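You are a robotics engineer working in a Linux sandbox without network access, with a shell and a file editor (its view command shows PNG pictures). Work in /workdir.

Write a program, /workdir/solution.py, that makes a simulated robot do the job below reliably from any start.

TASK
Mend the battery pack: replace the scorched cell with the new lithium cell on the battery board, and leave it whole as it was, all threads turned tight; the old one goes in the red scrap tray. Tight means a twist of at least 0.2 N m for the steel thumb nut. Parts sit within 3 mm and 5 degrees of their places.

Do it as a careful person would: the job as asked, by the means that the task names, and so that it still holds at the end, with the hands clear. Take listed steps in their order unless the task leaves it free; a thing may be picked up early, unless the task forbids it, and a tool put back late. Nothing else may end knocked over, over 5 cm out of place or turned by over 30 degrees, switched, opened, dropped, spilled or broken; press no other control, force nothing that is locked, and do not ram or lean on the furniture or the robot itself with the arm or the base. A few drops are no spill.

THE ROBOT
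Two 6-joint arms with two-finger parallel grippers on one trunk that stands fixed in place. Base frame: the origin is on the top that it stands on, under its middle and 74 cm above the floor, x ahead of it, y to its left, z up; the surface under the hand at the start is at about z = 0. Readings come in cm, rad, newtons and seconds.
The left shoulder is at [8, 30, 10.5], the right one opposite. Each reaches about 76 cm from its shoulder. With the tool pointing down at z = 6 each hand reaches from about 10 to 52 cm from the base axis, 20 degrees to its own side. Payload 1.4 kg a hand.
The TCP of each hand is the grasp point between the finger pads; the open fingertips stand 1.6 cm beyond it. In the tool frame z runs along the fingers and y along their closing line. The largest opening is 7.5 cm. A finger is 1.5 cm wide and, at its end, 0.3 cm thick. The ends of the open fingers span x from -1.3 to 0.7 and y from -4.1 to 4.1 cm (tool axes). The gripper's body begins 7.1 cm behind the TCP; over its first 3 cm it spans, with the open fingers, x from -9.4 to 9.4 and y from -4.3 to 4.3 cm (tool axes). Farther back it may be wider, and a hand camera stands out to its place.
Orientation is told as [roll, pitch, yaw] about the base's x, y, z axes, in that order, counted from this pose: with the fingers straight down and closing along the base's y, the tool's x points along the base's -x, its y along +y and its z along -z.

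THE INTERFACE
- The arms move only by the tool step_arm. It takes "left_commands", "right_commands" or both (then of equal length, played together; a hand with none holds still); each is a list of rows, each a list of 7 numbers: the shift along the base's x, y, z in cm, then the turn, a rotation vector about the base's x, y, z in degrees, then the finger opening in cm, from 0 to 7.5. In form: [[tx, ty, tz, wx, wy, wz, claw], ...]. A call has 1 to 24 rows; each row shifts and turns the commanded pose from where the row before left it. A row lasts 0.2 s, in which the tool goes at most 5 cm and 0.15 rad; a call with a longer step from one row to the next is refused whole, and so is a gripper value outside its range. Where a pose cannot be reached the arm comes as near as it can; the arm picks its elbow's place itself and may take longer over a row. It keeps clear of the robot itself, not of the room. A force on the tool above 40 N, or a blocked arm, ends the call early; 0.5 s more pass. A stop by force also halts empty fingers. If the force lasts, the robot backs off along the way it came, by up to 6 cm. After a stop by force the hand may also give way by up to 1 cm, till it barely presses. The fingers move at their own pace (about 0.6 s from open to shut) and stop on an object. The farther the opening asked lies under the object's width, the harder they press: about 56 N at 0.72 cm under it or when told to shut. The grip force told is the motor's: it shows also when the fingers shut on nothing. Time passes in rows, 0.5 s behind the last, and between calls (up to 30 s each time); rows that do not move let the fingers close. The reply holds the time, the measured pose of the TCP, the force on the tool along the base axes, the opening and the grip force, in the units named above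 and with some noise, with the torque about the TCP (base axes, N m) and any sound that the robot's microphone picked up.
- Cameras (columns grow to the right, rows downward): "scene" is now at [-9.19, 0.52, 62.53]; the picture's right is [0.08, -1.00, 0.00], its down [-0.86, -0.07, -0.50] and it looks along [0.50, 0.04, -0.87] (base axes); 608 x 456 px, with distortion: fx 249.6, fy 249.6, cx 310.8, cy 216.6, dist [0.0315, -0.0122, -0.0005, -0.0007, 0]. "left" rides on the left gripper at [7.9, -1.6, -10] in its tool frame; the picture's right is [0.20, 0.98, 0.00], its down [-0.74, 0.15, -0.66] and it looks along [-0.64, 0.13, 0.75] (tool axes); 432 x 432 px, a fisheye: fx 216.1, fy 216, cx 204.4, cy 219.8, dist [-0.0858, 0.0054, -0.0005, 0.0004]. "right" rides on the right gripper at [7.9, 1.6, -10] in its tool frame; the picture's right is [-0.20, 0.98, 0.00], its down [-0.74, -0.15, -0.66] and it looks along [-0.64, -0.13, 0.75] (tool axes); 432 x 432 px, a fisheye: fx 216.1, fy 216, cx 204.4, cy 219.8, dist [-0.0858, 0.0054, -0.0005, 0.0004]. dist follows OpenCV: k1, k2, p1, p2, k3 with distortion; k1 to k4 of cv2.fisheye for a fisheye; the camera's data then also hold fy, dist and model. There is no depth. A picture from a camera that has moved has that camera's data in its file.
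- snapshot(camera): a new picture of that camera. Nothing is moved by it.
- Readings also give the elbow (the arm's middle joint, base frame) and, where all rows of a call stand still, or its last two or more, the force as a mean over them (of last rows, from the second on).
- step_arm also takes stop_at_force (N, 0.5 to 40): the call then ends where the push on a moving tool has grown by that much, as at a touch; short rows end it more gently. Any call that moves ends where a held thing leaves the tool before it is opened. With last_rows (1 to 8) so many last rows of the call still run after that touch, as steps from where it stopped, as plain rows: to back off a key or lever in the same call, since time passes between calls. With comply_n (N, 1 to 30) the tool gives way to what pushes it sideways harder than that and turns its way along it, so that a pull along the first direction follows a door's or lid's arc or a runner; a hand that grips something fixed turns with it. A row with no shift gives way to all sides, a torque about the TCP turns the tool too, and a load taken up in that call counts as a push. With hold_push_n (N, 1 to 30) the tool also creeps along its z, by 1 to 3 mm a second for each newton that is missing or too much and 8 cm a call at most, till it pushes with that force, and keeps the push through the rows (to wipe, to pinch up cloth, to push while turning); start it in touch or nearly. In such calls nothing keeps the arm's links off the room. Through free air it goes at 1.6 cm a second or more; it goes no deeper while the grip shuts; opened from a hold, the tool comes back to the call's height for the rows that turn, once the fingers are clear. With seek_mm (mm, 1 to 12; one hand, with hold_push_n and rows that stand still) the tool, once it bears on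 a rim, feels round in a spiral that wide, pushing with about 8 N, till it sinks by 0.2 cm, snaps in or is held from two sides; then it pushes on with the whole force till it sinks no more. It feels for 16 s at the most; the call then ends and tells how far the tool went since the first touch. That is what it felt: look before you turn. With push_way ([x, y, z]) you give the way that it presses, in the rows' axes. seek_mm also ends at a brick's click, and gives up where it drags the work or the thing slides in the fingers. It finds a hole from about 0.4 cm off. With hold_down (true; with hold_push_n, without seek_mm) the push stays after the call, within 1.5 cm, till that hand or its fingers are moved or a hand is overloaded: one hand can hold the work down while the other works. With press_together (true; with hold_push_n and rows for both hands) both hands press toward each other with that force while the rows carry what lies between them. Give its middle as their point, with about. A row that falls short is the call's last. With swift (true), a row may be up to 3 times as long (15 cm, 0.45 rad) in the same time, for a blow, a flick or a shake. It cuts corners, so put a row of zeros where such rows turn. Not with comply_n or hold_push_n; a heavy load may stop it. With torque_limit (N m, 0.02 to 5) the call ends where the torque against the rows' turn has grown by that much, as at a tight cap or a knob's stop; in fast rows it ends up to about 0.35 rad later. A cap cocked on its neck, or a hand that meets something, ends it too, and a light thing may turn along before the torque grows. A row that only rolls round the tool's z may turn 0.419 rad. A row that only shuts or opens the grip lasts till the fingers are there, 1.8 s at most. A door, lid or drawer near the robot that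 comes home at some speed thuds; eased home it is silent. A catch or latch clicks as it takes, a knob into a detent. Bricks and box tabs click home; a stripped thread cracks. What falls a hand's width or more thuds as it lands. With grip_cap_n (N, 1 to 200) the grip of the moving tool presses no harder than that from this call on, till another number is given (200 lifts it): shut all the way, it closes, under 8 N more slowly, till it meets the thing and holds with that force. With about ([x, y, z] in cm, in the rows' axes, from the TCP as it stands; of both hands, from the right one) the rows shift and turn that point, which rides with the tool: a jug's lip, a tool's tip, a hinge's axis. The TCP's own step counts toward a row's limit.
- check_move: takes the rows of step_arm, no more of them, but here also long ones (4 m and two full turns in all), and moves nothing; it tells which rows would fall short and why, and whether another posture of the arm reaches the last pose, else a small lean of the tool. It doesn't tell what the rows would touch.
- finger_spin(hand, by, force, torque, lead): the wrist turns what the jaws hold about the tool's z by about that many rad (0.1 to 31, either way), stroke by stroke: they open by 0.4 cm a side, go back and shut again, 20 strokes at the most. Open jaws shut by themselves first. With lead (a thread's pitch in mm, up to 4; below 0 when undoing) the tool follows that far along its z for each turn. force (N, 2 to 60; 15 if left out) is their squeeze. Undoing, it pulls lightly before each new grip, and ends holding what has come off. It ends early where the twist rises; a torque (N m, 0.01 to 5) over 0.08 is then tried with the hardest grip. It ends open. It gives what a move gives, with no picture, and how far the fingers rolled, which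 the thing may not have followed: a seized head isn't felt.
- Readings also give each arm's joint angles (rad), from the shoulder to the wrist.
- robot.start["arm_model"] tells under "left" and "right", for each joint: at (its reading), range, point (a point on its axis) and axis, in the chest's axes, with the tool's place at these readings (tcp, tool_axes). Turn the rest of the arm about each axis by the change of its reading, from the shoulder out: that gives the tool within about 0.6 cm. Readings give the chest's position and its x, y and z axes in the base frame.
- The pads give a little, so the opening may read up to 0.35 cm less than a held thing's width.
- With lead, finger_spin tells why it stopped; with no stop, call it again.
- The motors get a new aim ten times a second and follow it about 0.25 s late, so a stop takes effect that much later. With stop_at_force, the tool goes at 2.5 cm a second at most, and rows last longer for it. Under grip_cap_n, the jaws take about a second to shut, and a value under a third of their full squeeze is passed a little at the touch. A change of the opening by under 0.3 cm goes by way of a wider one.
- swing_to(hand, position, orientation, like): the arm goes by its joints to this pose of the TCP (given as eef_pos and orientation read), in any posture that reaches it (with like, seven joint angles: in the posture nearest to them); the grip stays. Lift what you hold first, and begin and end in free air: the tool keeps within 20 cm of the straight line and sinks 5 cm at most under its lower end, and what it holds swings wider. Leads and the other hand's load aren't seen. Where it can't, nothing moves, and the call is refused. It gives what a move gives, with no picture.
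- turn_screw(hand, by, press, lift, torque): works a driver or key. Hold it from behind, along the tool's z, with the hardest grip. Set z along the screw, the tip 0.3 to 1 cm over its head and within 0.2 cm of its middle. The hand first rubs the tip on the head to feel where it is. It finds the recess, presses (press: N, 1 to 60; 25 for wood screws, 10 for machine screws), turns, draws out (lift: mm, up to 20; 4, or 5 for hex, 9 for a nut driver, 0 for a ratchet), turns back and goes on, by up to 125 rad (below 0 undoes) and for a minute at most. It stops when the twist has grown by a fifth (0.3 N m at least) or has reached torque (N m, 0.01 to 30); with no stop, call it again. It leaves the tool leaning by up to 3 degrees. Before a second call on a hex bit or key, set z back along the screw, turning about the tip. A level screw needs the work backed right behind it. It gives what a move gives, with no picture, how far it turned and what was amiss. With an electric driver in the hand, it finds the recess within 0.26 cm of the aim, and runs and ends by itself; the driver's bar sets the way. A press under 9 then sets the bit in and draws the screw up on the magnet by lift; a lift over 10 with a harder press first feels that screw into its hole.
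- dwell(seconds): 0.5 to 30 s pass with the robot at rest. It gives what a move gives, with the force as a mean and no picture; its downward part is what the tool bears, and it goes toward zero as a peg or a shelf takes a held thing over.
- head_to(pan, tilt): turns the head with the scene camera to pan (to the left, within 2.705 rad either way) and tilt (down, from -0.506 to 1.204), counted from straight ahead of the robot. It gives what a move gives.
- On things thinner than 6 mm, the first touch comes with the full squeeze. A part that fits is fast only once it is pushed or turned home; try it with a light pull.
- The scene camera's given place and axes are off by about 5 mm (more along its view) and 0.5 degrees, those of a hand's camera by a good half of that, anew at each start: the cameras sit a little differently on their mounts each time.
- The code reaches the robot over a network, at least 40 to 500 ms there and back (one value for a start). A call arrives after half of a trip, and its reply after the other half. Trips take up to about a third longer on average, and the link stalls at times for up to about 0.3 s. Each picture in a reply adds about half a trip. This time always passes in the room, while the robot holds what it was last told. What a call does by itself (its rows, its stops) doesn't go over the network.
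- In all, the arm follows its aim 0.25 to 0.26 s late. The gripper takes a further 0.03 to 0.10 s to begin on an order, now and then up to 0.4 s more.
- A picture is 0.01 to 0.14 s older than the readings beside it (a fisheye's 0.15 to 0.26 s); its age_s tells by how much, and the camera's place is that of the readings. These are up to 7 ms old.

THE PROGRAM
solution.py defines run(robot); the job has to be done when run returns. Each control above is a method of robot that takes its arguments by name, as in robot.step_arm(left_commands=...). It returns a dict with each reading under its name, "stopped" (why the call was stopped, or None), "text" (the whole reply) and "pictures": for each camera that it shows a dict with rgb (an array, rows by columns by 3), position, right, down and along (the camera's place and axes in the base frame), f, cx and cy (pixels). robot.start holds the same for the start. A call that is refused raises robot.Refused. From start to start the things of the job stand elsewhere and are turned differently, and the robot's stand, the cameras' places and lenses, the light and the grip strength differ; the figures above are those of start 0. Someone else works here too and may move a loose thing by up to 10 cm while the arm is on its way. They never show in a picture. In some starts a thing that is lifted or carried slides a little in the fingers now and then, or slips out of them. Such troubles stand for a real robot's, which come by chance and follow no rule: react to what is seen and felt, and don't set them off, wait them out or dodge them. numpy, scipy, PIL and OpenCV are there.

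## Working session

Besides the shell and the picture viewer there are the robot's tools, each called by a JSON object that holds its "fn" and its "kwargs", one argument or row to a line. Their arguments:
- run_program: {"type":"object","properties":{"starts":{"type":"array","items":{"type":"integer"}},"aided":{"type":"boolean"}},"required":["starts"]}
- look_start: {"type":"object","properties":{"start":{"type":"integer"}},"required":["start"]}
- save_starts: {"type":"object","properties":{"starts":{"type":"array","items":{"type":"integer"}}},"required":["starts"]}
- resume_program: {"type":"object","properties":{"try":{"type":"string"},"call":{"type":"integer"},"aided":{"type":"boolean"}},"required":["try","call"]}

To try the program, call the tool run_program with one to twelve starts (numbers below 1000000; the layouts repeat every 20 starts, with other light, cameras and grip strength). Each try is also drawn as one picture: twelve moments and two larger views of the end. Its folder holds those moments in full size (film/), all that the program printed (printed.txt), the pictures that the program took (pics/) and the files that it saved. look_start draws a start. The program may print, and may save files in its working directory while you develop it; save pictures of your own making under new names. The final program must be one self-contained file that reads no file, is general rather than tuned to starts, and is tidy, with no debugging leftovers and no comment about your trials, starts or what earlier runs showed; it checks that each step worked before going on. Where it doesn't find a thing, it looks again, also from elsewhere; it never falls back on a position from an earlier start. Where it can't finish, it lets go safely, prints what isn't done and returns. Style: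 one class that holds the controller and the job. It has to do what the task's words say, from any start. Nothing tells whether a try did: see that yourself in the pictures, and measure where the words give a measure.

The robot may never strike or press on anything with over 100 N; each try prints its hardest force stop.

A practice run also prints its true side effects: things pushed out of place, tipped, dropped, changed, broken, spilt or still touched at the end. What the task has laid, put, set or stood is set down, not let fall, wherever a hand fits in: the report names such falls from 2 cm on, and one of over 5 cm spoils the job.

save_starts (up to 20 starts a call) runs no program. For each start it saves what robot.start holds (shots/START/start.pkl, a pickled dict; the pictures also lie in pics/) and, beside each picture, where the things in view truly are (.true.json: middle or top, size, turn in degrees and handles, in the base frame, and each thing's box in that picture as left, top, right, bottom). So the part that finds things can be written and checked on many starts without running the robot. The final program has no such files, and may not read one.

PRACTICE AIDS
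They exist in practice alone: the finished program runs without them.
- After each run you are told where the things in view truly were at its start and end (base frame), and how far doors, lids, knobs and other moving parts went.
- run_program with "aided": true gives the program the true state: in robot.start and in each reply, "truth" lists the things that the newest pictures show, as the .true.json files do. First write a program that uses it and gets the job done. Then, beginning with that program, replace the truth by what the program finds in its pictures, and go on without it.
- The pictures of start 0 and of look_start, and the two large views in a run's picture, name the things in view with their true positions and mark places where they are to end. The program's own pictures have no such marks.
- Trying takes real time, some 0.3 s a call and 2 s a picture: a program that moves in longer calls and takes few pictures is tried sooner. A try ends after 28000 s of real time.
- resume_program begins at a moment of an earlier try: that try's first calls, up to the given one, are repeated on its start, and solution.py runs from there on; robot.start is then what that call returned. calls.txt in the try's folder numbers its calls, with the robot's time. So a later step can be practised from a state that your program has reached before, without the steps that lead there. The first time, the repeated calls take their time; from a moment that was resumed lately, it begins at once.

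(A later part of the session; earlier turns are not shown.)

View /workdir/v/all.png

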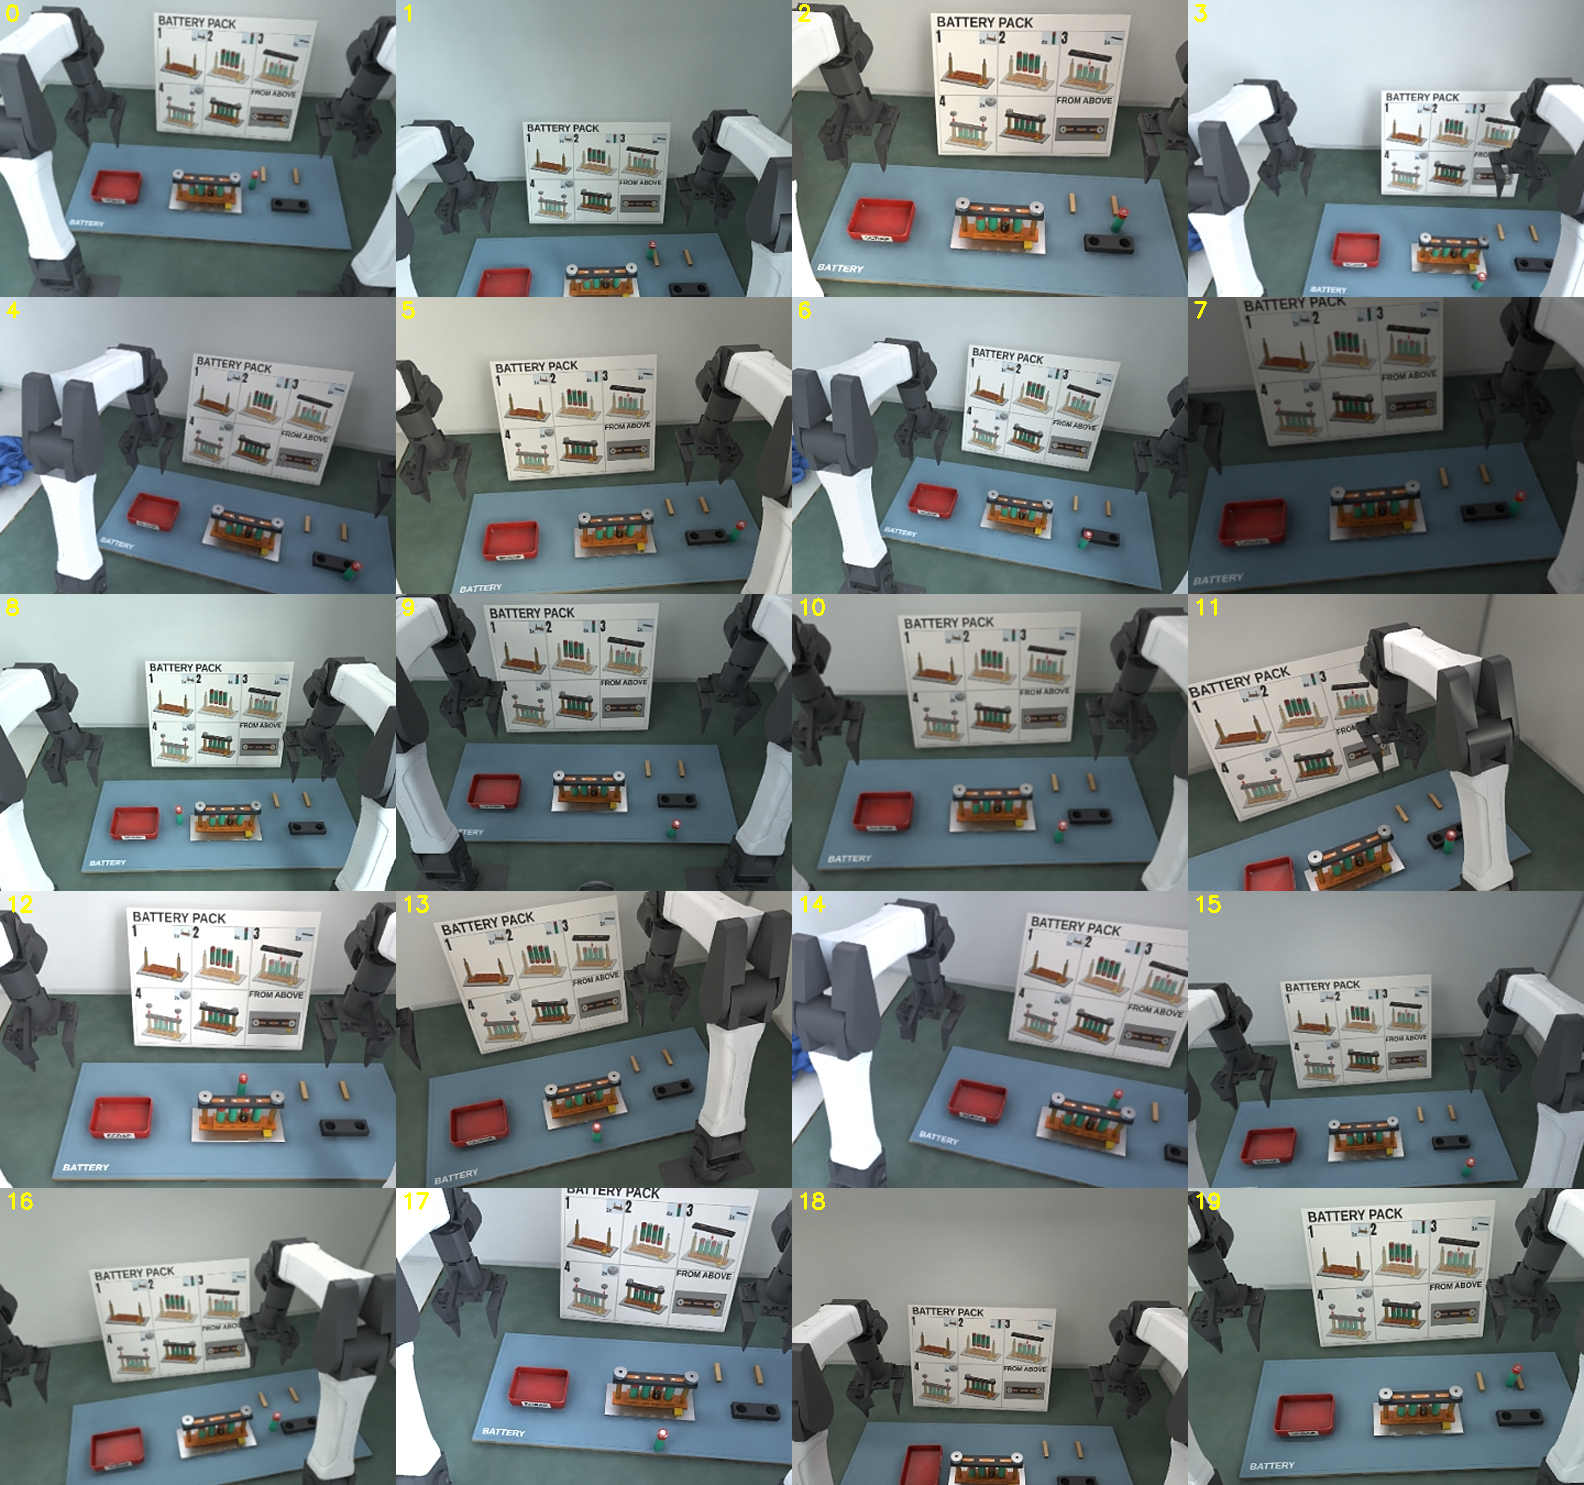

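View /workdir/v/s0.png

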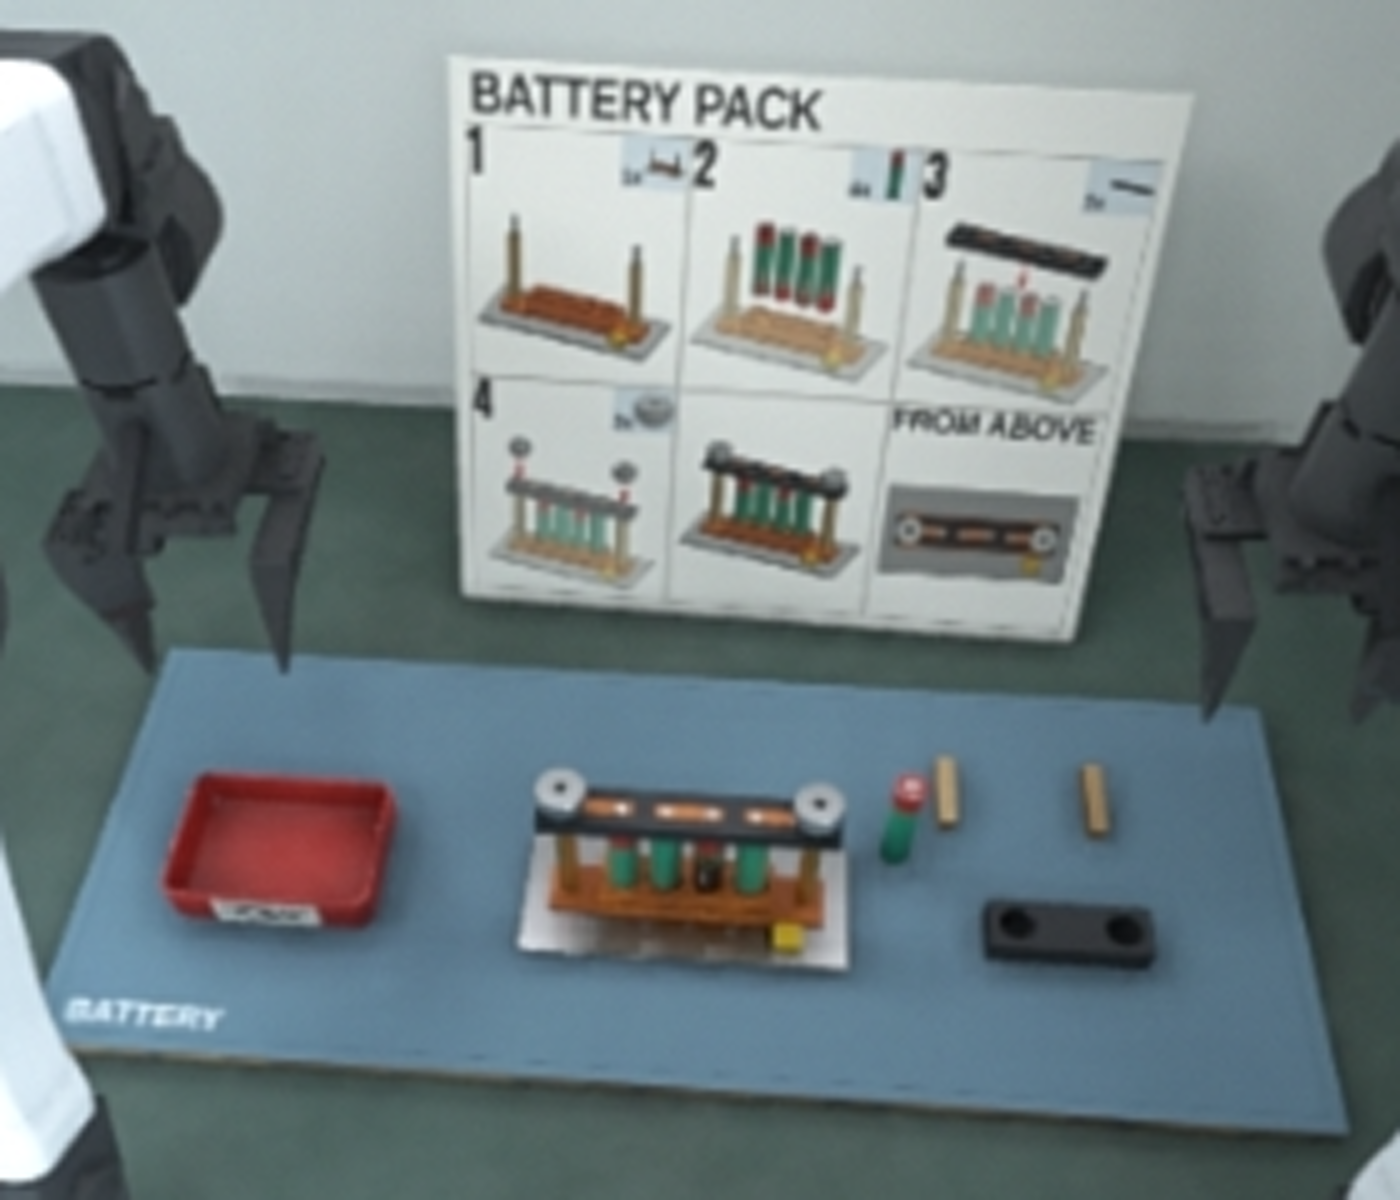

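```bash
cd /workdir; python3 -c "
import json,pickle
for s in range(20):
    d=json.load(open(f'shots/{s}/pics/000_scene.true.json'))
    st=pickle.load(open(f'shots/{s}/start.pkl','rb'))
    H=[t for t in d['things'] if t['name']=='cell holder'][0]
    c=H['centre']
    print('---',s,c,H['yaw'],st['pictures']['scene']['position'],st['pictures']['scene']['f'],st['head pan, tilt'],st['chest position'],st['left_eef_pos'],st['right_eef_pos'], st['pictures']['left']['f'])
    o=[]
    for t in d['things']:
        p=t.get('centre',t.get('top'))
        if 'size' not in t: print(t); continue
        if t['name'] in('cell holder','scrap','steel thumb nut','contact bar'): continue
        o.append('%s %.1f %.1f %.1f y%d t%s'%(t['name'][:9],p[0]-c[0],p[1]-c[1],p[2],t['yaw'],t.get('tilt')))
    print('   ',' | '.join(o))
"
```

```text
--- 0 [32.0, 2.0, 5.8] -90.0 [-9.19  0.52 62.53] 249.6 [0.077, 1.051] [0.0, -0.01, 10.5] [39.78, 29.37, 11.73] [39.74, -29.39, 12.5] 216.1
    lithium c 0.0 3.6 5.5 y-90 t0 | lithium c 0.0 1.2 5.5 y-90 t180 | lithium c 4.6 -12.3 4.3 y-96 t0 | lithium c 0.0 -3.6 5.5 y-90 t180 | scorched  0.0 -1.2 5.5 y-90 t0 | red scrap 1.0 24.0 2.4 y-90 t0 | battery b 3.0 0.0 1.3 y-90 t0 | battery l 33.9 -4.0 13.3 y-92 t0
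--- 1 [27.0, -3.0, 5.8] -90.0 [-7.7  -0.3  64.42] 249.7 [-0.037, 0.801] [0.01, 0.01, 10.48] [39.45, 29.41, 11.9] [39.8, -29.49, 12.49] 216.1
{'name': 'blue t-shirt', 'centre': [31.7, 70.7, 3.2], 'corners': [[20.0, 71.2, 1.3], [35.8, 63.1, 0.3], [41.9, 69.9, 4.3], [29.8, 81.1, 1.2]], 'top_z': 11.1, 'own_corners': [[29.5, 68.1, 0.1], [30.4, 74.4, 0.1], [29.4, 79.7, 0.1], [35.6, 67.2, 0.1]], 'lies_open': 0.18, 'neck': [32.8, 72.7, 5.8], 'box': [6, 242, 80, 320]}
    lithium c 0.0 3.6 5.5 y-90 t0 | lithium c 0.0 1.2 5.5 y-90 t180 | lithium c 9.7 -14.0 4.3 y28 t0 | lithium c 0.0 -3.6 5.5 y-90 t180 | scorched  0.0 -1.2 5.5 y-90 t0 | red scrap 1.0 24.0 2.4 y-90 t0 | battery b 3.0 0.0 1.3 y-90 t0 | battery l 33.0 0.1 13.3 y-92 t0
--- 2 [32.0, 2.0, 5.8] -90.0 [-8.54  0.55 63.26] 326.2 [0.075, 0.949] [-0.0, -0.0, 10.53] [39.78, 29.35, 11.77] [39.79, -29.44, 12.53] 216.1
    lithium c 0.0 3.6 5.5 y-90 t0 | lithium c 0.0 1.2 5.5 y-90 t180 | lithium c 3.1 -24.0 4.3 y-44 t0 | lithium c 0.0 -3.6 5.5 y-90 t180 | scorched  0.0 -1.2 5.5 y-90 t0 | red scrap 1.0 24.0 2.4 y-90 t0 | battery b 3.0 0.0 1.3 y-90 t0 | battery l 33.6 -4.2 13.3 y-87 t0
--- 3 [27.0, -13.0, 5.8] -90.0 [-8.28  0.38 63.57] 244.4 [0.049, 0.908] [-0.02, 0.02, 10.5] [39.85, 29.43, 11.44] [39.93, -29.47, 12.44] 216.1
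{'name': 'blue t-shirt', 'centre': [31.7, 60.7, 3.2], 'corners': [[20.0, 61.2, 1.3], [35.8, 53.1, 0.3], [41.9, 59.9, 4.3], [29.8, 71.1, 1.2]], 'top_z': 11.1, 'own_corners': [[29.5, 58.1, 0.1], [30.4, 64.4, 0.1], [29.4, 69.7, 0.1], [35.6, 57.2, 0.1]], 'lies_open': 0.18, 'neck': [32.8, 62.7, 5.8], 'box': [86, 204, 145, 268]}
    lithium c 0.0 3.6 5.5 y-90 t0 | lithium c 0.0 1.2 5.5 y-90 t180 | lithium c -7.4 -6.2 4.3 y44 t0 | lithium c 0.0 -3.6 5.5 y-90 t180 | scorched  0.0 -1.2 5.5 y-90 t0 | battery b 3.0 0.0 1.3 y-90 t0 | red scrap 1.0 24.0 2.4 y-90 t0 | battery l 33.0 -1.9 13.3 y-89 t0
--- 4 [32.0, 2.0, 5.8] -90.0 [-8.65  2.09 63.46] 261.7 [0.278, 0.922] [0.0, -0.0, 10.49] [39.79, 29.39, 11.73] [39.74, -29.45, 12.48] 216.1
    lithium c 0.0 3.6 5.5 y-90 t0 | lithium c 0.0 1.2 5.5 y-90 t180 | lithium c -3.6 -25.0 4.3 y14 t0 | lithium c 0.0 -3.6 5.5 y-90 t180 | scorched  0.0 -1.2 5.5 y-90 t0 | red scrap 1.0 24.0 2.4 y-90 t0 | battery b 3.0 0.0 1.3 y-90 t0 | battery l 34.0 3.0 13.3 y-88 t0
--- 5 [32.0, -8.0, 5.8] -90.0 [-8.25 -0.6  63.62] 277.4 [-0.077, 0.901] [-0.01, -0.0, 10.5] [39.72, 29.4, 11.79] [39.87, -29.4, 12.51] 216.1
{'name': 'blue t-shirt', 'centre': [36.7, 65.7, 3.2], 'corners': [[25.0, 66.2, 1.3], [40.8, 58.1, 0.3], [46.9, 64.9, 4.3], [34.8, 76.1, 1.2]], 'top_z': 11.1, 'own_corners': [[34.5, 63.1, 0.1], [35.4, 69.4, 0.1], [34.4, 74.7, 0.1], [40.6, 62.2, 0.1]], 'lies_open': 0.18, 'neck': [37.8, 67.7, 5.8], 'box': [-8, 214, 64, 289]}
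    lithium c 0.0 3.6 5.5 y-90 t0 | lithium c 0.0 1.2 5.5 y-90 t180 | lithium c -1.6 -28.4 4.3 y-90 t0 | lithium c 0.0 -3.6 5.5 y-90 t180 | scorched  0.0 -1.2 5.5 y-90 t0 | red scrap 1.0 24.0 2.4 y-90 t0 | battery b 3.0 0.0 1.3 y-90 t0 | battery l 33.1 6.6 13.3 y-89 t0
--- 6 [32.0, 2.0, 5.8] -90.0 [-8.78  1.54 63.14] 241.6 [0.211, 0.965] [0.01, -0.0, 10.51] [39.7, 29.38, 11.75] [39.85, -29.5, 12.51] 216.1
    lithium c 0.0 3.6 5.5 y-90 t0 | lithium c 0.0 1.2 5.5 y-90 t180 | lithium c -4.3 -17.4 4.3 y-80 t0 | lithium c 0.0 -3.6 5.5 y-90 t180 | scorched  0.0 -1.2 5.5 y-90 t0 | red scrap 1.0 24.0 2.4 y-90 t0 | battery b 3.0 0.0 1.3 y-90 t0 | battery l 33.8 1.3 13.3 y-92 t0
--- 7 [32.0, -3.0, 5.8] -90.0 [-8.65 -0.75 63.15] 332.3 [-0.103, 0.963] [-0.01, 0.0, 10.51] [39.54, 29.47, 11.86] [39.8, -29.4, 12.51] 216.1
{'name': 'blue t-shirt', 'centre': [36.7, 70.7, 3.2], 'corners': [[25.0, 71.2, 1.3], [40.8, 63.1, 0.3], [46.9, 69.9, 4.3], [34.8, 81.1, 1.2]], 'top_z': 11.1, 'own_corners': [[34.5, 68.1, 0.1], [35.4, 74.4, 0.1], [34.4, 79.7, 0.1], [40.6, 67.2, 0.1]], 'lies_open': 0.18, 'neck': [37.8, 72.7, 5.8]}
    lithium c 0.0 3.6 5.5 y-90 t0 | lithium c 0.0 1.2 5.5 y-90 t180 | lithium c -1.4 -27.7 4.3 y12 t0 | lithium c 0.0 -3.6 5.5 y-90 t180 | scorched  0.0 -1.2 5.5 y-90 t0 | red scrap 1.0 24.0 2.4 y-90 t0 | battery b 3.0 0.0 1.3 y-90 t0 | battery l 33.9 2.8 13.3 y-89 t0
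--- 8 [32.0, -8.0, 5.8] -90.0 [-8.43 -0.15 63.37] 247.2 [-0.019, 0.934] [0.0, 0.02, 10.49] [39.79, 29.36, 11.72] [39.77, -29.36, 12.55] 216.1
{'name': 'blue t-shirt', 'centre': [36.7, 65.7, 3.2], 'corners': [[25.0, 66.2, 1.3], [40.8, 58.1, 0.3], [46.9, 64.9, 4.3], [34.8, 76.1, 1.2]], 'top_z': 11.1, 'own_corners': [[34.5, 63.1, 0.1], [35.4, 69.4, 0.1], [34.4, 74.7, 0.1], [40.6, 62.2, 0.1]], 'lies_open': 0.18, 'neck': [37.8, 67.7, 5.8], 'box': [46, 197, 104, 259]}
    lithium c 0.0 3.6 5.5 y-90 t0 | lithium c 0.0 1.2 5.5 y-90 t180 | lithium c 2.0 12.3 4.3 y-70 t0 | lithium c 0.0 -3.6 5.5 y-90 t180 | scorched  0.0 -1.2 5.5 y-90 t0 | red scrap 1.0 24.0 2.4 y-90 t0 | battery b 3.0 0.0 1.3 y-90 t0 | battery l 33.8 0.7 13.3 y-91 t0
--- 9 [27.0, 2.0, 5.8] -90.0 [-9.440e+00  6.000e-02  6.228e+01] 252.7 [0.009, 1.087] [0.01, -0.0, 10.5] [39.68, 29.41, 11.35] [39.9, -29.39, 12.47] 216.1
    lithium c 0.0 3.6 5.5 y-90 t0 | lithium c 0.0 1.2 5.5 y-90 t180 | lithium c -9.9 -19.5 4.3 y-125 t0 | lithium c 0.0 -3.6 5.5 y-90 t180 | scorched  0.0 -1.2 5.5 y-90 t0 | red scrap 1.0 24.0 2.4 y-90 t0 | battery l 33.1 4.4 13.3 y-88 t0 | battery b 3.0 0.0 1.3 y-90 t0
--- 10 [32.0, -3.0, 5.8] -90.0 [-8.68 -0.19 63.06] 297.9 [-0.026, 0.976] [0.01, 0.02, 10.51] [39.62, 29.39, 12.31] [39.82, -29.52, 12.49] 216.1
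{'name': 'blue t-shirt', 'centre': [36.7, 70.7, 3.2], 'corners': [[25.0, 71.2, 1.3], [40.8, 63.1, 0.3], [46.9, 69.9, 4.3], [34.8, 81.1, 1.2]], 'top_z': 11.1, 'own_corners': [[34.5, 68.1, 0.1], [35.4, 74.4, 0.1], [34.4, 79.7, 0.1], [40.6, 67.2, 0.1]], 'lies_open': 0.18, 'neck': [37.8, 72.7, 5.8], 'box': [-13, 187, 36, 255]}
    lithium c 0.0 3.6 5.5 y-90 t0 | lithium c 0.0 1.2 5.5 y-90 t180 | lithium c -6.4 -14.1 4.3 y121 t0 | lithium c 0.0 -3.6 5.5 y-90 t180 | scorched  0.0 -1.2 5.5 y-90 t0 | red scrap 1.0 24.0 2.4 y-90 t0 | battery b 3.0 0.0 1.3 y-90 t0 | battery l 33.1 -0.8 13.3 y-88 t0
--- 11 [27.0, -13.0, 5.8] -90.0 [-8.9  -3.46 63.81] 312.6 [-0.454, 0.878] [0.01, 0.01, 10.51] [39.73, 29.44, 11.76] [39.87, -29.49, 12.5] 216.1
{'name': 'blue t-shirt', 'centre': [31.7, 60.7, 3.2], 'corners': [[20.0, 61.2, 1.3], [35.8, 53.1, 0.3], [41.9, 59.9, 4.3], [29.8, 71.1, 1.2]], 'top_z': 11.1, 'own_corners': [[29.5, 58.1, 0.1], [30.4, 64.4, 0.1], [29.4, 69.7, 0.1], [35.6, 57.2, 0.1]], 'lies_open': 0.18, 'neck': [32.8, 62.7, 5.8]}
    lithium c 0.0 3.6 5.5 y-90 t0 | lithium c 0.0 1.2 5.5 y-90 t180 | lithium c -4.1 -19.7 4.3 y142 t0 | lithium c 0.0 -3.6 5.5 y-90 t180 | scorched  0.0 -1.2 5.5 y-90 t0 | battery b 3.0 0.0 1.3 y-90 t0 | battery l 34.1 -1.8 13.3 y-89 t0 | red scrap 2.5 16.3 2.4 y-11 t0
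--- 12 [32.0, -8.0, 5.8] -90.0 [-8.470e+00  3.000e-02  6.332e+01] 320.8 [0.003, 0.941] [0.01, -0.0, 10.5] [39.69, 29.4, 11.74] [39.82, -29.44, 12.52] 216.1
{'name': 'blue t-shirt', 'centre': [36.7, 65.7, 3.2], 'corners': [[25.0, 66.2, 1.3], [40.8, 58.1, 0.3], [46.9, 64.9, 4.3], [34.8, 76.1, 1.2]], 'top_z': 11.1, 'own_corners': [[34.5, 63.1, 0.1], [35.4, 69.4, 0.1], [34.4, 74.7, 0.1], [40.6, 62.2, 0.1]], 'lies_open': 0.18, 'neck': [37.8, 67.7, 5.8], 'box': [-16, 185, 50, 261]}
    lithium c 0.0 3.6 5.5 y-90 t0 | lithium c 0.0 1.2 5.5 y-90 t180 | lithium c 8.1 -1.4 4.3 y145 t0 | lithium c 0.0 -3.6 5.5 y-90 t180 | scorched  0.0 -1.2 5.5 y-90 t0 | red scrap 1.0 24.0 2.4 y-90 t0 | battery b 3.0 0.0 1.3 y-90 t0 | battery l 33.4 3.0 13.3 y-92 t0
--- 13 [27.0, -8.0, 5.8] -90.0 [-9.33 -1.73 62.6 ] 272.5 [-0.255, 1.04] [-0.0, -0.02, 10.5] [39.83, 29.38, 11.67] [39.78, -29.4, 12.49] 216.1
{'name': 'blue t-shirt', 'centre': [31.7, 65.7, 3.2], 'corners': [[20.0, 66.2, 1.3], [35.8, 58.1, 0.3], [41.9, 64.9, 4.3], [29.8, 76.1, 1.2]], 'top_z': 11.1, 'own_corners': [[29.5, 63.1, 0.1], [30.4, 69.4, 0.1], [29.4, 74.7, 0.1], [35.6, 62.2, 0.1]], 'lies_open': 0.18, 'neck': [32.8, 67.7, 5.8], 'box': [-16, 235, 25, 311]}
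    lithium c 0.0 3.6 5.5 y-90 t0 | lithium c 0.0 1.2 5.5 y-90 t180 | lithium c -8.9 -0.7 4.3 y128 t0 | lithium c 0.0 -3.6 5.5 y-90 t180 | scorched  0.0 -1.2 5.5 y-90 t0 | red scrap 1.0 24.0 2.4 y-90 t0 | battery b 3.0 0.0 1.3 y-90 t0 | battery l 33.8 2.5 13.3 y-88 t0
--- 14 [32.0, -8.0, 5.8] -90.0 [-8.78  1.94 63.24] 297.2 [0.264, 0.951] [0.02, -0.0, 10.49] [39.74, 29.41, 11.75] [39.77, -29.41, 12.51] 216.1
{'name': 'blue t-shirt', 'centre': [36.7, 65.7, 3.2], 'corners': [[25.0, 66.2, 1.3], [40.8, 58.1, 0.3], [46.9, 64.9, 4.3], [34.8, 76.1, 1.2]], 'top_z': 11.1, 'own_corners': [[34.5, 63.1, 0.1], [35.4, 69.4, 0.1], [34.4, 74.7, 0.1], [40.6, 62.2, 0.1]], 'lies_open': 0.18, 'neck': [37.8, 67.7, 5.8], 'box': [96, 134, 152, 200]}
    lithium c 0.0 3.6 5.5 y-90 t0 | lithium c 0.0 1.2 5.5 y-90 t180 | lithium c 7.7 -5.9 4.3 y-164 t0 | lithium c 0.0 -3.6 5.5 y-90 t180 | scorched  0.0 -1.2 5.5 y-90 t0 | red scrap 1.0 24.0 2.4 y-90 t0 | battery b 3.0 0.0 1.3 y-90 t0 | battery l 34.4 1.4 13.3 y-89 t0
--- 15 [32.0, 2.0, 5.8] -90.0 [-8.09 -0.6  63.85] 256.7 [-0.075, 0.873] [0.01, 0.01, 10.49] [39.83, 29.43, 11.16] [39.81, -29.41, 12.5] 216.1
    lithium c 0.0 3.6 5.5 y-90 t0 | lithium c 0.0 1.2 5.5 y-90 t180 | lithium c -9.7 -23.7 4.3 y-46 t0 | lithium c 0.0 -3.6 5.5 y-90 t180 | scorched  0.0 -1.2 5.5 y-90 t0 | red scrap 1.0 24.0 2.4 y-90 t0 | battery b 3.0 0.0 1.3 y-90 t0 | battery l 33.2 -0.2 13.3 y-88 t0
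--- 16 [27.0, -13.0, 5.8] -90.0 [-8.43 -1.48 63.54] 256.4 [-0.194, 0.911] [-0.0, -0.0, 10.49] [39.76, 29.4, 11.73] [39.74, -29.42, 12.47] 216.1
{'name': 'blue t-shirt', 'centre': [31.7, 60.7, 3.2], 'corners': [[20.0, 61.2, 1.3], [35.8, 53.1, 0.3], [41.9, 59.9, 4.3], [29.8, 71.1, 1.2]], 'top_z': 11.1, 'own_corners': [[29.5, 58.1, 0.1], [30.4, 64.4, 0.1], [29.4, 69.7, 0.1], [35.6, 57.2, 0.1]], 'lies_open': 0.18, 'neck': [32.8, 62.7, 5.8], 'box': [-16, 254, 56, 333]}
    lithium c 0.0 3.6 5.5 y-90 t0 | lithium c 0.0 1.2 5.5 y-90 t180 | lithium c -0.3 -14.9 4.3 y100 t0 | lithium c 0.0 -3.6 5.5 y-90 t180 | scorched  0.0 -1.2 5.5 y-90 t0 | battery b 3.0 0.0 1.3 y-90 t0 | red scrap 1.0 24.0 2.4 y-90 t0 | battery l 33.5 4.1 13.3 y-93 t0
--- 17 [32.0, -8.0, 5.8] -90.0 [-8.87  0.61 62.89] 304.7 [0.086, 1.0] [0.02, -0.0, 10.52] [39.7, 29.36, 11.77] [39.78, -29.44, 12.51] 216.1
{'name': 'blue t-shirt', 'centre': [36.7, 65.7, 3.2], 'corners': [[25.0, 66.2, 1.3], [40.8, 58.1, 0.3], [46.9, 64.9, 4.3], [34.8, 76.1, 1.2]], 'top_z': 11.1, 'own_corners': [[34.5, 63.1, 0.1], [35.4, 69.4, 0.1], [34.4, 74.7, 0.1], [40.6, 62.2, 0.1]], 'lies_open': 0.18, 'neck': [37.8, 67.7, 5.8], 'box': [24, 143, 94, 219]}
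    lithium c 0.0 3.6 5.5 y-90 t0 | lithium c 0.0 1.2 5.5 y-90 t180 | lithium c -10.7 -1.7 4.3 y-17 t0 | lithium c 0.0 -3.6 5.5 y-90 t180 | scorched  0.0 -1.2 5.5 y-90 t0 | red scrap 1.0 24.0 2.4 y-90 t0 | battery b 3.0 0.0 1.3 y-90 t0 | battery l 33.6 1.7 13.3 y-92 t0
--- 18 [27.0, 2.0, 5.8] -90.0 [-7.71  0.16 64.41] 253.2 [0.019, 0.803] [0.0, 0.01, 10.49] [39.67, 29.37, 11.74] [39.77, -29.42, 12.49] 216.1
    lithium c 0.0 3.6 5.5 y-90 t0 | lithium c 0.0 1.2 5.5 y-90 t180 | lithium c -5.3 -25.0 4.3 y-104 t0 | lithium c 0.0 -3.6 5.5 y-90 t180 | scorched  0.0 -1.2 5.5 y-90 t0 | red scrap 2.2 16.4 2.4 y2 t0 | battery b 3.0 0.0 1.3 y-90 t0 | battery l 34.1 2.8 13.3 y-92 t0
--- 19 [27.0, -8.0, 5.8] -90.0 [-8.78 -0.31 62.96] 297.2 [-0.044, 0.99] [0.0, -0.01, 10.49] [39.81, 29.35, 11.71] [39.77, -29.44, 12.49] 216.1
{'name': 'blue t-shirt', 'centre': [31.7, 65.7, 3.2], 'corners': [[20.0, 66.2, 1.3], [35.8, 58.1, 0.3], [41.9, 64.9, 4.3], [29.8, 76.1, 1.2]], 'top_z': 11.1, 'own_corners': [[29.5, 63.1, 0.1], [30.4, 69.4, 0.1], [29.4, 74.7, 0.1], [35.6, 62.2, 0.1]], 'lies_open': 0.18, 'neck': [32.8, 67.7, 5.8], 'box': [-13, 180, 66, 270]}
    lithium c 0.0 3.6 5.5 y-90 t0 | lithium c 0.0 1.2 5.5 y-90 t180 | lithium c 8.3 -22.2 4.3 y-168 t0 | lithium c 0.0 -3.6 5.5 y-90 t180 | scorched  0.0 -1.2 5.5 y-90 t0 | red scrap 1.0 24.0 2.4 y-90 t0 | battery b 3.0 0.0 1.3 y-90 t0 | battery l 33.0 2.1 13.3 y-87 t0
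```

```bash
cd /workdir; cat > solution.py <<'EOF'
import numpy as np, pickle, os, time, sys
from scipy.spatial.transform import Rotation as Rot
R0=np.diag([-1.,1.,-1.])
def run(robot):
    print(os.getcwd(), os.listdir('.'), os.path.exists('/workdir/shots'), [a for a in dir(robot) if not a.startswith('_')])
    log=[]
    st=robot.start
    print(st.keys()); print(st.get('truth'))
    tr=st['truth']
    H=np.array([32.,2.,0.])
    cmd={h:[np.array(st[h+'_eef_pos']),Rot.from_euler('xyz',st[h+'_orientation'])] for h in('left','right')}
    def move(h,p,e):
        p=np.array(p,float);R=Rot.from_euler('xyz',e,degrees=True)
        d=p-cmd[h][0]; w=(R*cmd[h][1].inv()).as_rotvec()
        n=int(max(1,np.ceil(np.linalg.norm(d)/3),np.ceil(np.linalg.norm(w)/0.14)))
        rows=[list(d/n)+list(np.degrees(w)/n)+[4.0]]*n
        t=time.time()
        r=robot.step_arm(**{h+'_commands':rows})
        cmd[h]=[p,R]
        print('move',p,e,'->',r[h+'_eef_pos'],np.degrees(r[h+'_orientation']).round(1),r[h+'_contact_force'],r[h+'_joint angles'],r['stopped'],list(r['pictures']),round(time.time()-t,2))
        return r
    def snap(h):
        t=time.time()
        r=robot.snapshot(camera=h); log.append(r)
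        print('snap',r[h+'_eef_pos'],np.degrees(r[h+'_orientation']).round(1),round(time.time()-t,2), r['clock'])
        return r
    r=move('right',[39,-29,20],[0,0,0]); print(r['text'])
    for p,e in [([34,-20,18],[0,0,0]),([32,-16,10],[0,0,0]),([32,-16,18],[0,0,0]),([32,-4.8,17],[0,0,0]),([32,-4.8,14],[0,0,0]),([32,2,14],[0,0,0]),([32,8.8,14],[0,0,0]),([32,8.8,15],[0,0,45]),([32,8.8,14],[0,0,90]),([32,2,14],[0,0,90]),([32,-4.8,14],[0,0,90]),([32,-4.8,22],[0,0,90]),([32,2,22],[0,0,0]),([36,2,15],[0,-25,0])]:
        move('right',p,e); robot.dwell(seconds=0.5); r=snap('right')
    print(r['text']); print(r['truth'])
    r=robot.snapshot(camera='scene'); log.append(r)
    pickle.dump(log,open('log.pkl','wb'))
EOF
```

```text
(no output)
```

{"fn": "run_program", "kwargs": {
  "starts": [0],
  "aided": true
}}

```text
start 0: the program crashed; ended at 4 s after 4 calls; force stops 0; side effects: none; picture: runs/002_start0/film.png
truly, at the start (base frame, cm): lithium cell middle [32.0, 5.6, 5.5], turned -90.0 degrees; lithium cell middle [32.0, 3.2, 5.5], turned -90.0 degrees; lithium cell middle [36.6, -10.3, 4.3], turned -96.0 degrees; lithium cell middle [32.0, -1.6, 5.5], turned -90.0 degrees; contact bar middle [32.0, 2.0, 9.2], turned -90.0 degrees; steel thumb nut middle [32.0, 8.8, 10.4], turned -90.0 degrees; steel thumb nut middle [32.0, -4.8, 10.4], turned -90.0 degrees; scorched cell middle [32.0, 0.8, 5.5], turned -90.0 degrees; scrap top [33.0, 26.0, 1.4], turned -90.0 degrees; red scrap tray middle [33.0, 26.0, 2.4], turned -90.0 degrees; cell holder middle [32.0, 2.0, 5.8], turned -90.0 degrees; battery board middle [35.0, 2.0, 1.3], turned -90.0 degrees; battery leaflet middle [65.9, -2.0, 13.3], turned -92.0 degrees
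truly, at the end (base frame, cm): lithium cell middle [32.0, 5.6, 5.5], turned -90.0 degrees; lithium cell middle [32.0, 3.2, 5.5], turned -90.0 degrees; lithium cell middle [36.6, -10.3, 4.3], turned -96.0 degrees; lithium cell middle [32.0, -1.6, 5.5], turned -90.0 degrees; contact bar middle [32.0, 2.0, 9.2], turned -90.0 degrees; steel thumb nut middle [32.0, 8.8, 10.4], turned -90.0 degrees; steel thumb nut middle [32.0, -4.8, 10.4], turned -90.0 degrees; scorched cell middle [32.0, 0.8, 5.5], turned -90.0 degrees; scrap top [33.0, 26.0, 1.4], turned -90.0 degrees; red scrap tray middle [33.0, 26.0, 2.4], turned -90.0 degrees; cell holder middle [32.0, 2.0, 5.8], turned -90.0 degrees; battery board middle [35.0, 2.0, 1.3], turned -90.0 degrees; battery leaflet middle [65.9, -2.0, 13.3], turned -92.0 degrees
7]}, {'name': 'scrap', 'top': [33.0, 26.0, 1.4], 'size': [11.4, 8.4], 'yaw': -90.0}, {'name': 'red scrap tray', 'centre': [33.0, 26.0, 2.4], 'size': [12.0, 9.0, 2.8], 'yaw': -90.0, 'tilt': 0, 'foot_top_z': [1.0, 3.8]}, {'name': 'cell holder', 'centre': [32.0, 2.0, 5.8], 'size': [19.0, 8.4, 9.5], 'yaw': -90.0, 'tilt': 0, 'foot_top_z': [1.0, 10.5]}, {'name': 'battery board', 'centre': [35.0, 2.0, 1.3], 'size': [72.0, 30.0, 2.6], 'yaw': -90.0, 'tilt': 0, 'foot_top_z': [0.0, 2.6]}, {'name': 'battery leaflet', 'centre': [65.9, -2.0, 13.3], 'size': [42.0, 19.3, 26.5], 'yaw': -92.0, 'tilt': 0, 'foot_top_z': [0.0, 26.5]}]
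move [ 39. -29.  20.] [0, 0, 0] -> [39.53, -29.25, 14.93] [ 0.7  0.4 -0.1] [-1.4, 0.0, -0.9] [0.014, 0.442, 0.0, 1.187, 1.52, 1.559, 0.016] None [] 0.72
clock: 1.0
left_eef_pos: [39.79, 29.34, 11.73]
left_orientation: [-0.012, 0.006, 0.004]
left_contact_force: [0.7, -0.3, -0.3]
left_moment: [-0.02, 0.05, 0.01]
left_gripper_width: 7.51
left_grip_force: 0.0
left_joint angles: [0.01, 0.435, 0.0, 1.325, 1.388, 1.559, 0.016]
left_elbow: [18.94, 29.78, 34.17]
right_eef_pos: [39.53, -29.25, 14.93]
right_orientation: [0.012, 0.007, -0.001]
right_contact_force: [-1.4, 0.0, -0.9]
right_moment: [0.02, -0.01, 0.04]
right_gripper_width: 4.03
right_grip_force: 0.1
right_joint angles: [0.014, 0.442, 0.0, 1.187, 1.52, 1.559, 0.016]
right_elbow: [19.23, -29.79, 34.18]
right hand out of reach, approached as far as the arm can: row 2 (row 2: joint 4 at its end (1 is at the shoulder); short by 1.9 cm and 0.0 rad)
right joints allow a turn about the tool's z of: [2.094, -2.094]
chest position: [0.0, -0.01, 10.5]
chest axes: [[1.0, 0.0, 0.0], [0.0, 1.0, 0.0], [0.0, 0.0, 1.0]]
head pan, tilt: [0.077, 1.051]
move [ 34. -20.  18.] [0, 0, 0] -> [34.29, -20.34, 13.4] [0.5 1.8 1.2] [4.1, 0.9, 1.2] [0.283, 0.291, 0.0, 1.459, 1.419, 1.555, 0.262] None [] 1.13
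Traceback (most recent call last):
  File "solution.py", line 29, in run
    move('right',p,e); robot.dwell(seconds=0.5); r=snap('right')
                                                   ~~~~^^^^^^^^^
  File "solution.py", line 25, in snap
    print('snap',r[h+'_eef_pos'],np.degrees(r[h+'_orientation']).round(1),round(time.time()-t,2), r['clock'])
                 ~^^^^^^^^^^^^^^
KeyError: 'right_eef_pos'
```

```bash
cd /workdir; cat runs/002_start0/printed.txt | cut -c1-600 | head -8; ls runs/002_start0 runs/002_start0/*; cat runs/002_start0/calls.txt; cat > kin.py <<'EOF'
import numpy as np, pickle
from scipy.spatial.transform import Rotation as Rot
from scipy.optimize import least_squares
R0=np.diag([-1.,1.,-1.])
class Arm:
    def __init__(s,st,h):
        m=st['arm_model'][h]; s.at=np.array(m['at']); s.rng=np.array(m['range']); s.P=np.array(m['point'])+[0,0,10.5]; s.A=np.array(m['axis'])
        s.tcp=np.array(m['tcp'])+[0,0,10.5]; s.ax=np.array(m['tool_axes']).T
        s.idx=[0,1,3,4,5,6]
    def fk(s,q):
        R=np.eye(3);t=np.zeros(3)
        for i in s.idx:
            Ri=Rot.from_rotvec(s.A[i]*(q[i]-s.at[i])).as_matrix()
            t=t+R@(s.P[i]-Ri@s.P[i]); R=R@Ri
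        return R@s.tcp+t, R@s.ax
    def ik(s,p,R,w=20,q0=None):
        def f(x):
            q=np.zeros(7);q[s.idx]=x
            pp,RR=s.fk(q)
            return np.r_[pp-p,w*Rot.from_matrix(RR@R.T).as_rotvec()]
        r=least_squares(f,(s.at if q0 is None else q0)[s.idx],bounds=s.rng[s.idx].T)
        q=np.zeros(7);q[s.idx]=r.x
        return q,r.fun
if __name__=='__main__':
    st=pickle.load(open('shots/0/start.pkl','rb'))
    a=Arm(st,'right')
    for r in range(14,50,2):
        o=[]
        for z in (3,6,9,11.5,13,15,18,21):
            for tilt in range(0,60):
                R=Rot.from_euler('y',-tilt,degrees=True).as_matrix()@R0
                q,e=a.ik(np.array([6+r,-30,z]),R)
                if np.linalg.norm(e)<0.01: break
            o.append(tilt)
        print(r,o)
EOF
python3 kin.py
```

```text
/workdir/runs/002_start0 ['.link', 'solution.py', 'printed.txt', 'pics'] True ['Refused', 'start']
dict_keys(['stopped', 'text', 'clock', 'left_eef_pos', 'left_orientation', 'left_contact_force', 'left_moment', 'left_gripper_width', 'left_grip_force', 'left_joint angles', 'left_elbow', 'right_eef_pos', 'right_orientation', 'right_contact_force', 'right_moment', 'right_gripper_width', 'right_grip_force', 'right_joint angles', 'right_elbow', 'chest position', 'chest axes', 'head pan, tilt', 'truth', 'pictures', 'arm_model'])
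[{'name': 'lithium cell', 'centre': [32.0, 5.6, 5.5], 'size': [1.8, 1.8, 6.5], 'yaw': -90.0, 'tilt': 0, 'foot_top_z': [2.2, 8.7]}, {'name': 'lithium cell', 'centre': [32.0, 3.2, 5.5], 'size': [1.8, 1.8, 6.5], 'yaw': -90.0, 'tilt': 180, 'foot_top_z': [2.2, 8.7]}, {'name': 'lithium cell', 'centre': [36.6, -10.3, 4.3], 'size': [1.8, 1.8, 6.5], 'yaw': -96.0, 'tilt': 0, 'foot_top_z': [1.0, 7.5]}, {'name': 'lithium cell', 'centre': [32.0, -1.6, 5.5], 'size': [1.8, 1.8, 6.5], 'yaw': -90.0, 'tilt': 180, 'foot_top_z': [2.2, 8.7]}, {'name': 'contact bar', 'centre': [32.0, 2.0, 9.2], 'size': [16.4, 2.6, 
move [ 39. -29.  20.] [0, 0, 0] -> [39.53, -29.25, 14.93] [ 0.7  0.4 -0.1] [-1.4, 0.0, -0.9] [0.014, 0.442, 0.0, 1.187, 1.52, 1.559, 0.016] None [] 0.72
clock: 1.0
left_eef_pos: [39.79, 29.34, 11.73]
left_orientation: [-0.012, 0.006, 0.004]
left_contact_force: [0.7, -0.3, -0.3]
runs/002_start0/calls.txt
runs/002_start0/film.png
runs/002_start0/printed.txt
runs/002_start0/solution.py

runs/002_start0:
calls.txt
film
film.png
pics
printed.txt
solution.py

runs/002_start0/film:
00_0s.png
01_0s.png
02_0s.png
03_0s.png
04_0s.png
05_0s.png
06_4s.png
07_4s.png
08_4s.png
09_4s.png
10_4s.png
11_4s.png

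runs/002_start0/pics:
000_left.json
000_left.png
000_right.json
000_right.png
000_scene.json
000_scene.png
004_right.json
004_right.png
1 1.0 s step_arm
2 2.4 s step_arm
3 3.5 s dwell
4 3.6 s snapshot
14 [0, 0, 0, 0, 0, 0, 6, 16]
16 [0, 0, 0, 0, 0, 0, 3, 13]
18 [0, 0, 0, 0, 0, 0, 2, 11]
20 [0, 0, 0, 0, 0, 0, 1, 10]
22 [0, 0, 0, 0, 0, 0, 0, 9]
24 [0, 0, 0, 0, 0, 0, 1, 8]
26 [0, 0, 0, 0, 0, 0, 1, 8]
28 [0, 0, 0, 0, 0, 0, 2, 9]
30 [0, 0, 0, 0, 0, 0, 3, 10]
32 [0, 0, 0, 0, 0, 0, 4, 11]
34 [0, 0, 0, 0, 0, 0, 6, 12]
36 [0, 0, 0, 0, 0, 2, 8, 13]
38 [0, 0, 0, 0, 1, 4, 9, 15]
40 [0, 0, 0, 1, 3, 7, 12, 17]
42 [0, 0, 0, 4, 6, 9, 14, 19]
44 [0, 0, 3, 7, 9, 12, 17, 22]
46 [0, 3, 7, 10, 12, 15, 20, 24]
48 [4, 7, 11, 14, 16, 18, 23, 28]
```

```bash
cd /workdir; cat > solution.py <<'EOF'
import numpy as np, pickle, os, time, sys
sys.path.insert(0,'/workdir')
from kin import *
def run(robot):
    log=[]
    st=robot.start
    arms={h:Arm(st,h) for h in('left','right')}
    cmd={h:[np.array(st[h+'_eef_pos']),Rot.from_euler('xyz',st[h+'_orientation'])] for h in('left','right')}
    def move(h,p,yaw,tilt=0,claw=4.0):
        p=np.array(p,float)
        rad=p[:2]-[6,30 if h=='left' else -30]; rad/=np.linalg.norm(rad)
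        while True:
            R=Rot.from_rotvec(np.radians(tilt)*np.array([rad[1],-rad[0],0]))*Rot.from_euler('z',yaw,degrees=True)
            q,e=arms[h].ik(p,R.as_matrix()@R0)
            if np.linalg.norm(e)<0.01 and q[4]<1.51 or tilt>50: break
            tilt+=1
        d=p-cmd[h][0]; w=(R*cmd[h][1].inv()).as_rotvec()
        n=int(max(1,np.ceil(np.linalg.norm(d)/3),np.ceil(np.linalg.norm(w)/0.14)))
        rows=[list(d/n)+list(np.degrees(w)/n)+[claw]]*n+[[0]*6+[claw]]*2
        r=robot.step_arm(**{h+'_commands':rows})
        cmd[h]=[p,R]
        print('move',p,np.degrees(R.as_euler('xyz')).round(1),'->',r[h+'_eef_pos'],np.degrees(r[h+'_orientation']).round(1),r[h+'_contact_force'],r[h+'_joint angles'],q.round(3),r['stopped'],r[h+'_gripper_width'], 'reach' in r['text'])
        return r
    def snap(h,r0):
        r=robot.snapshot(camera=h); log.append((h,r0,r))
        return r
    h='right'
    for a in [([34,-20,14],0,0,7.5),([32,-18,11],0,0,7.5),([32,-18,18],0,0,6),([32,-4.8,17],0,0,4),([32,-4.8,14],0,0,3),([32,-4.8,14],45,0,2),([32,-4.8,14],90,0,1),([32,0,14],90,0,0),([32,2,14],45,0,4),([32,2,14],0,0,4),([32,2,22],0,0,4),([32,2,22],90,0,4),([35,-2,15],45,30,4),([32,-22,15],90,0,4),([32,-22,15],0,0,4)]:
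        r0=move(h,*a); r=snap(h,r0)
    print(r['text'],r.keys())
    h='left'
    for a in [([34,26,14],0,0,7.5),([32,8.8,17],0,0,4),([32,8.8,14],0,0,3),([32,8.8,14],-45,0,2),([32,8.8,14],-90,0,1),([32,4,14],-90,0,0),([32,2,14],0,0,4),([32,22,15],0,0,4)]:
        r0=move(h,*a); r=snap(h,r0)
    r=snap('scene',r0)
    pickle.dump(log,open('log.pkl','wb'))
EOF
```

```text
(no output)
```

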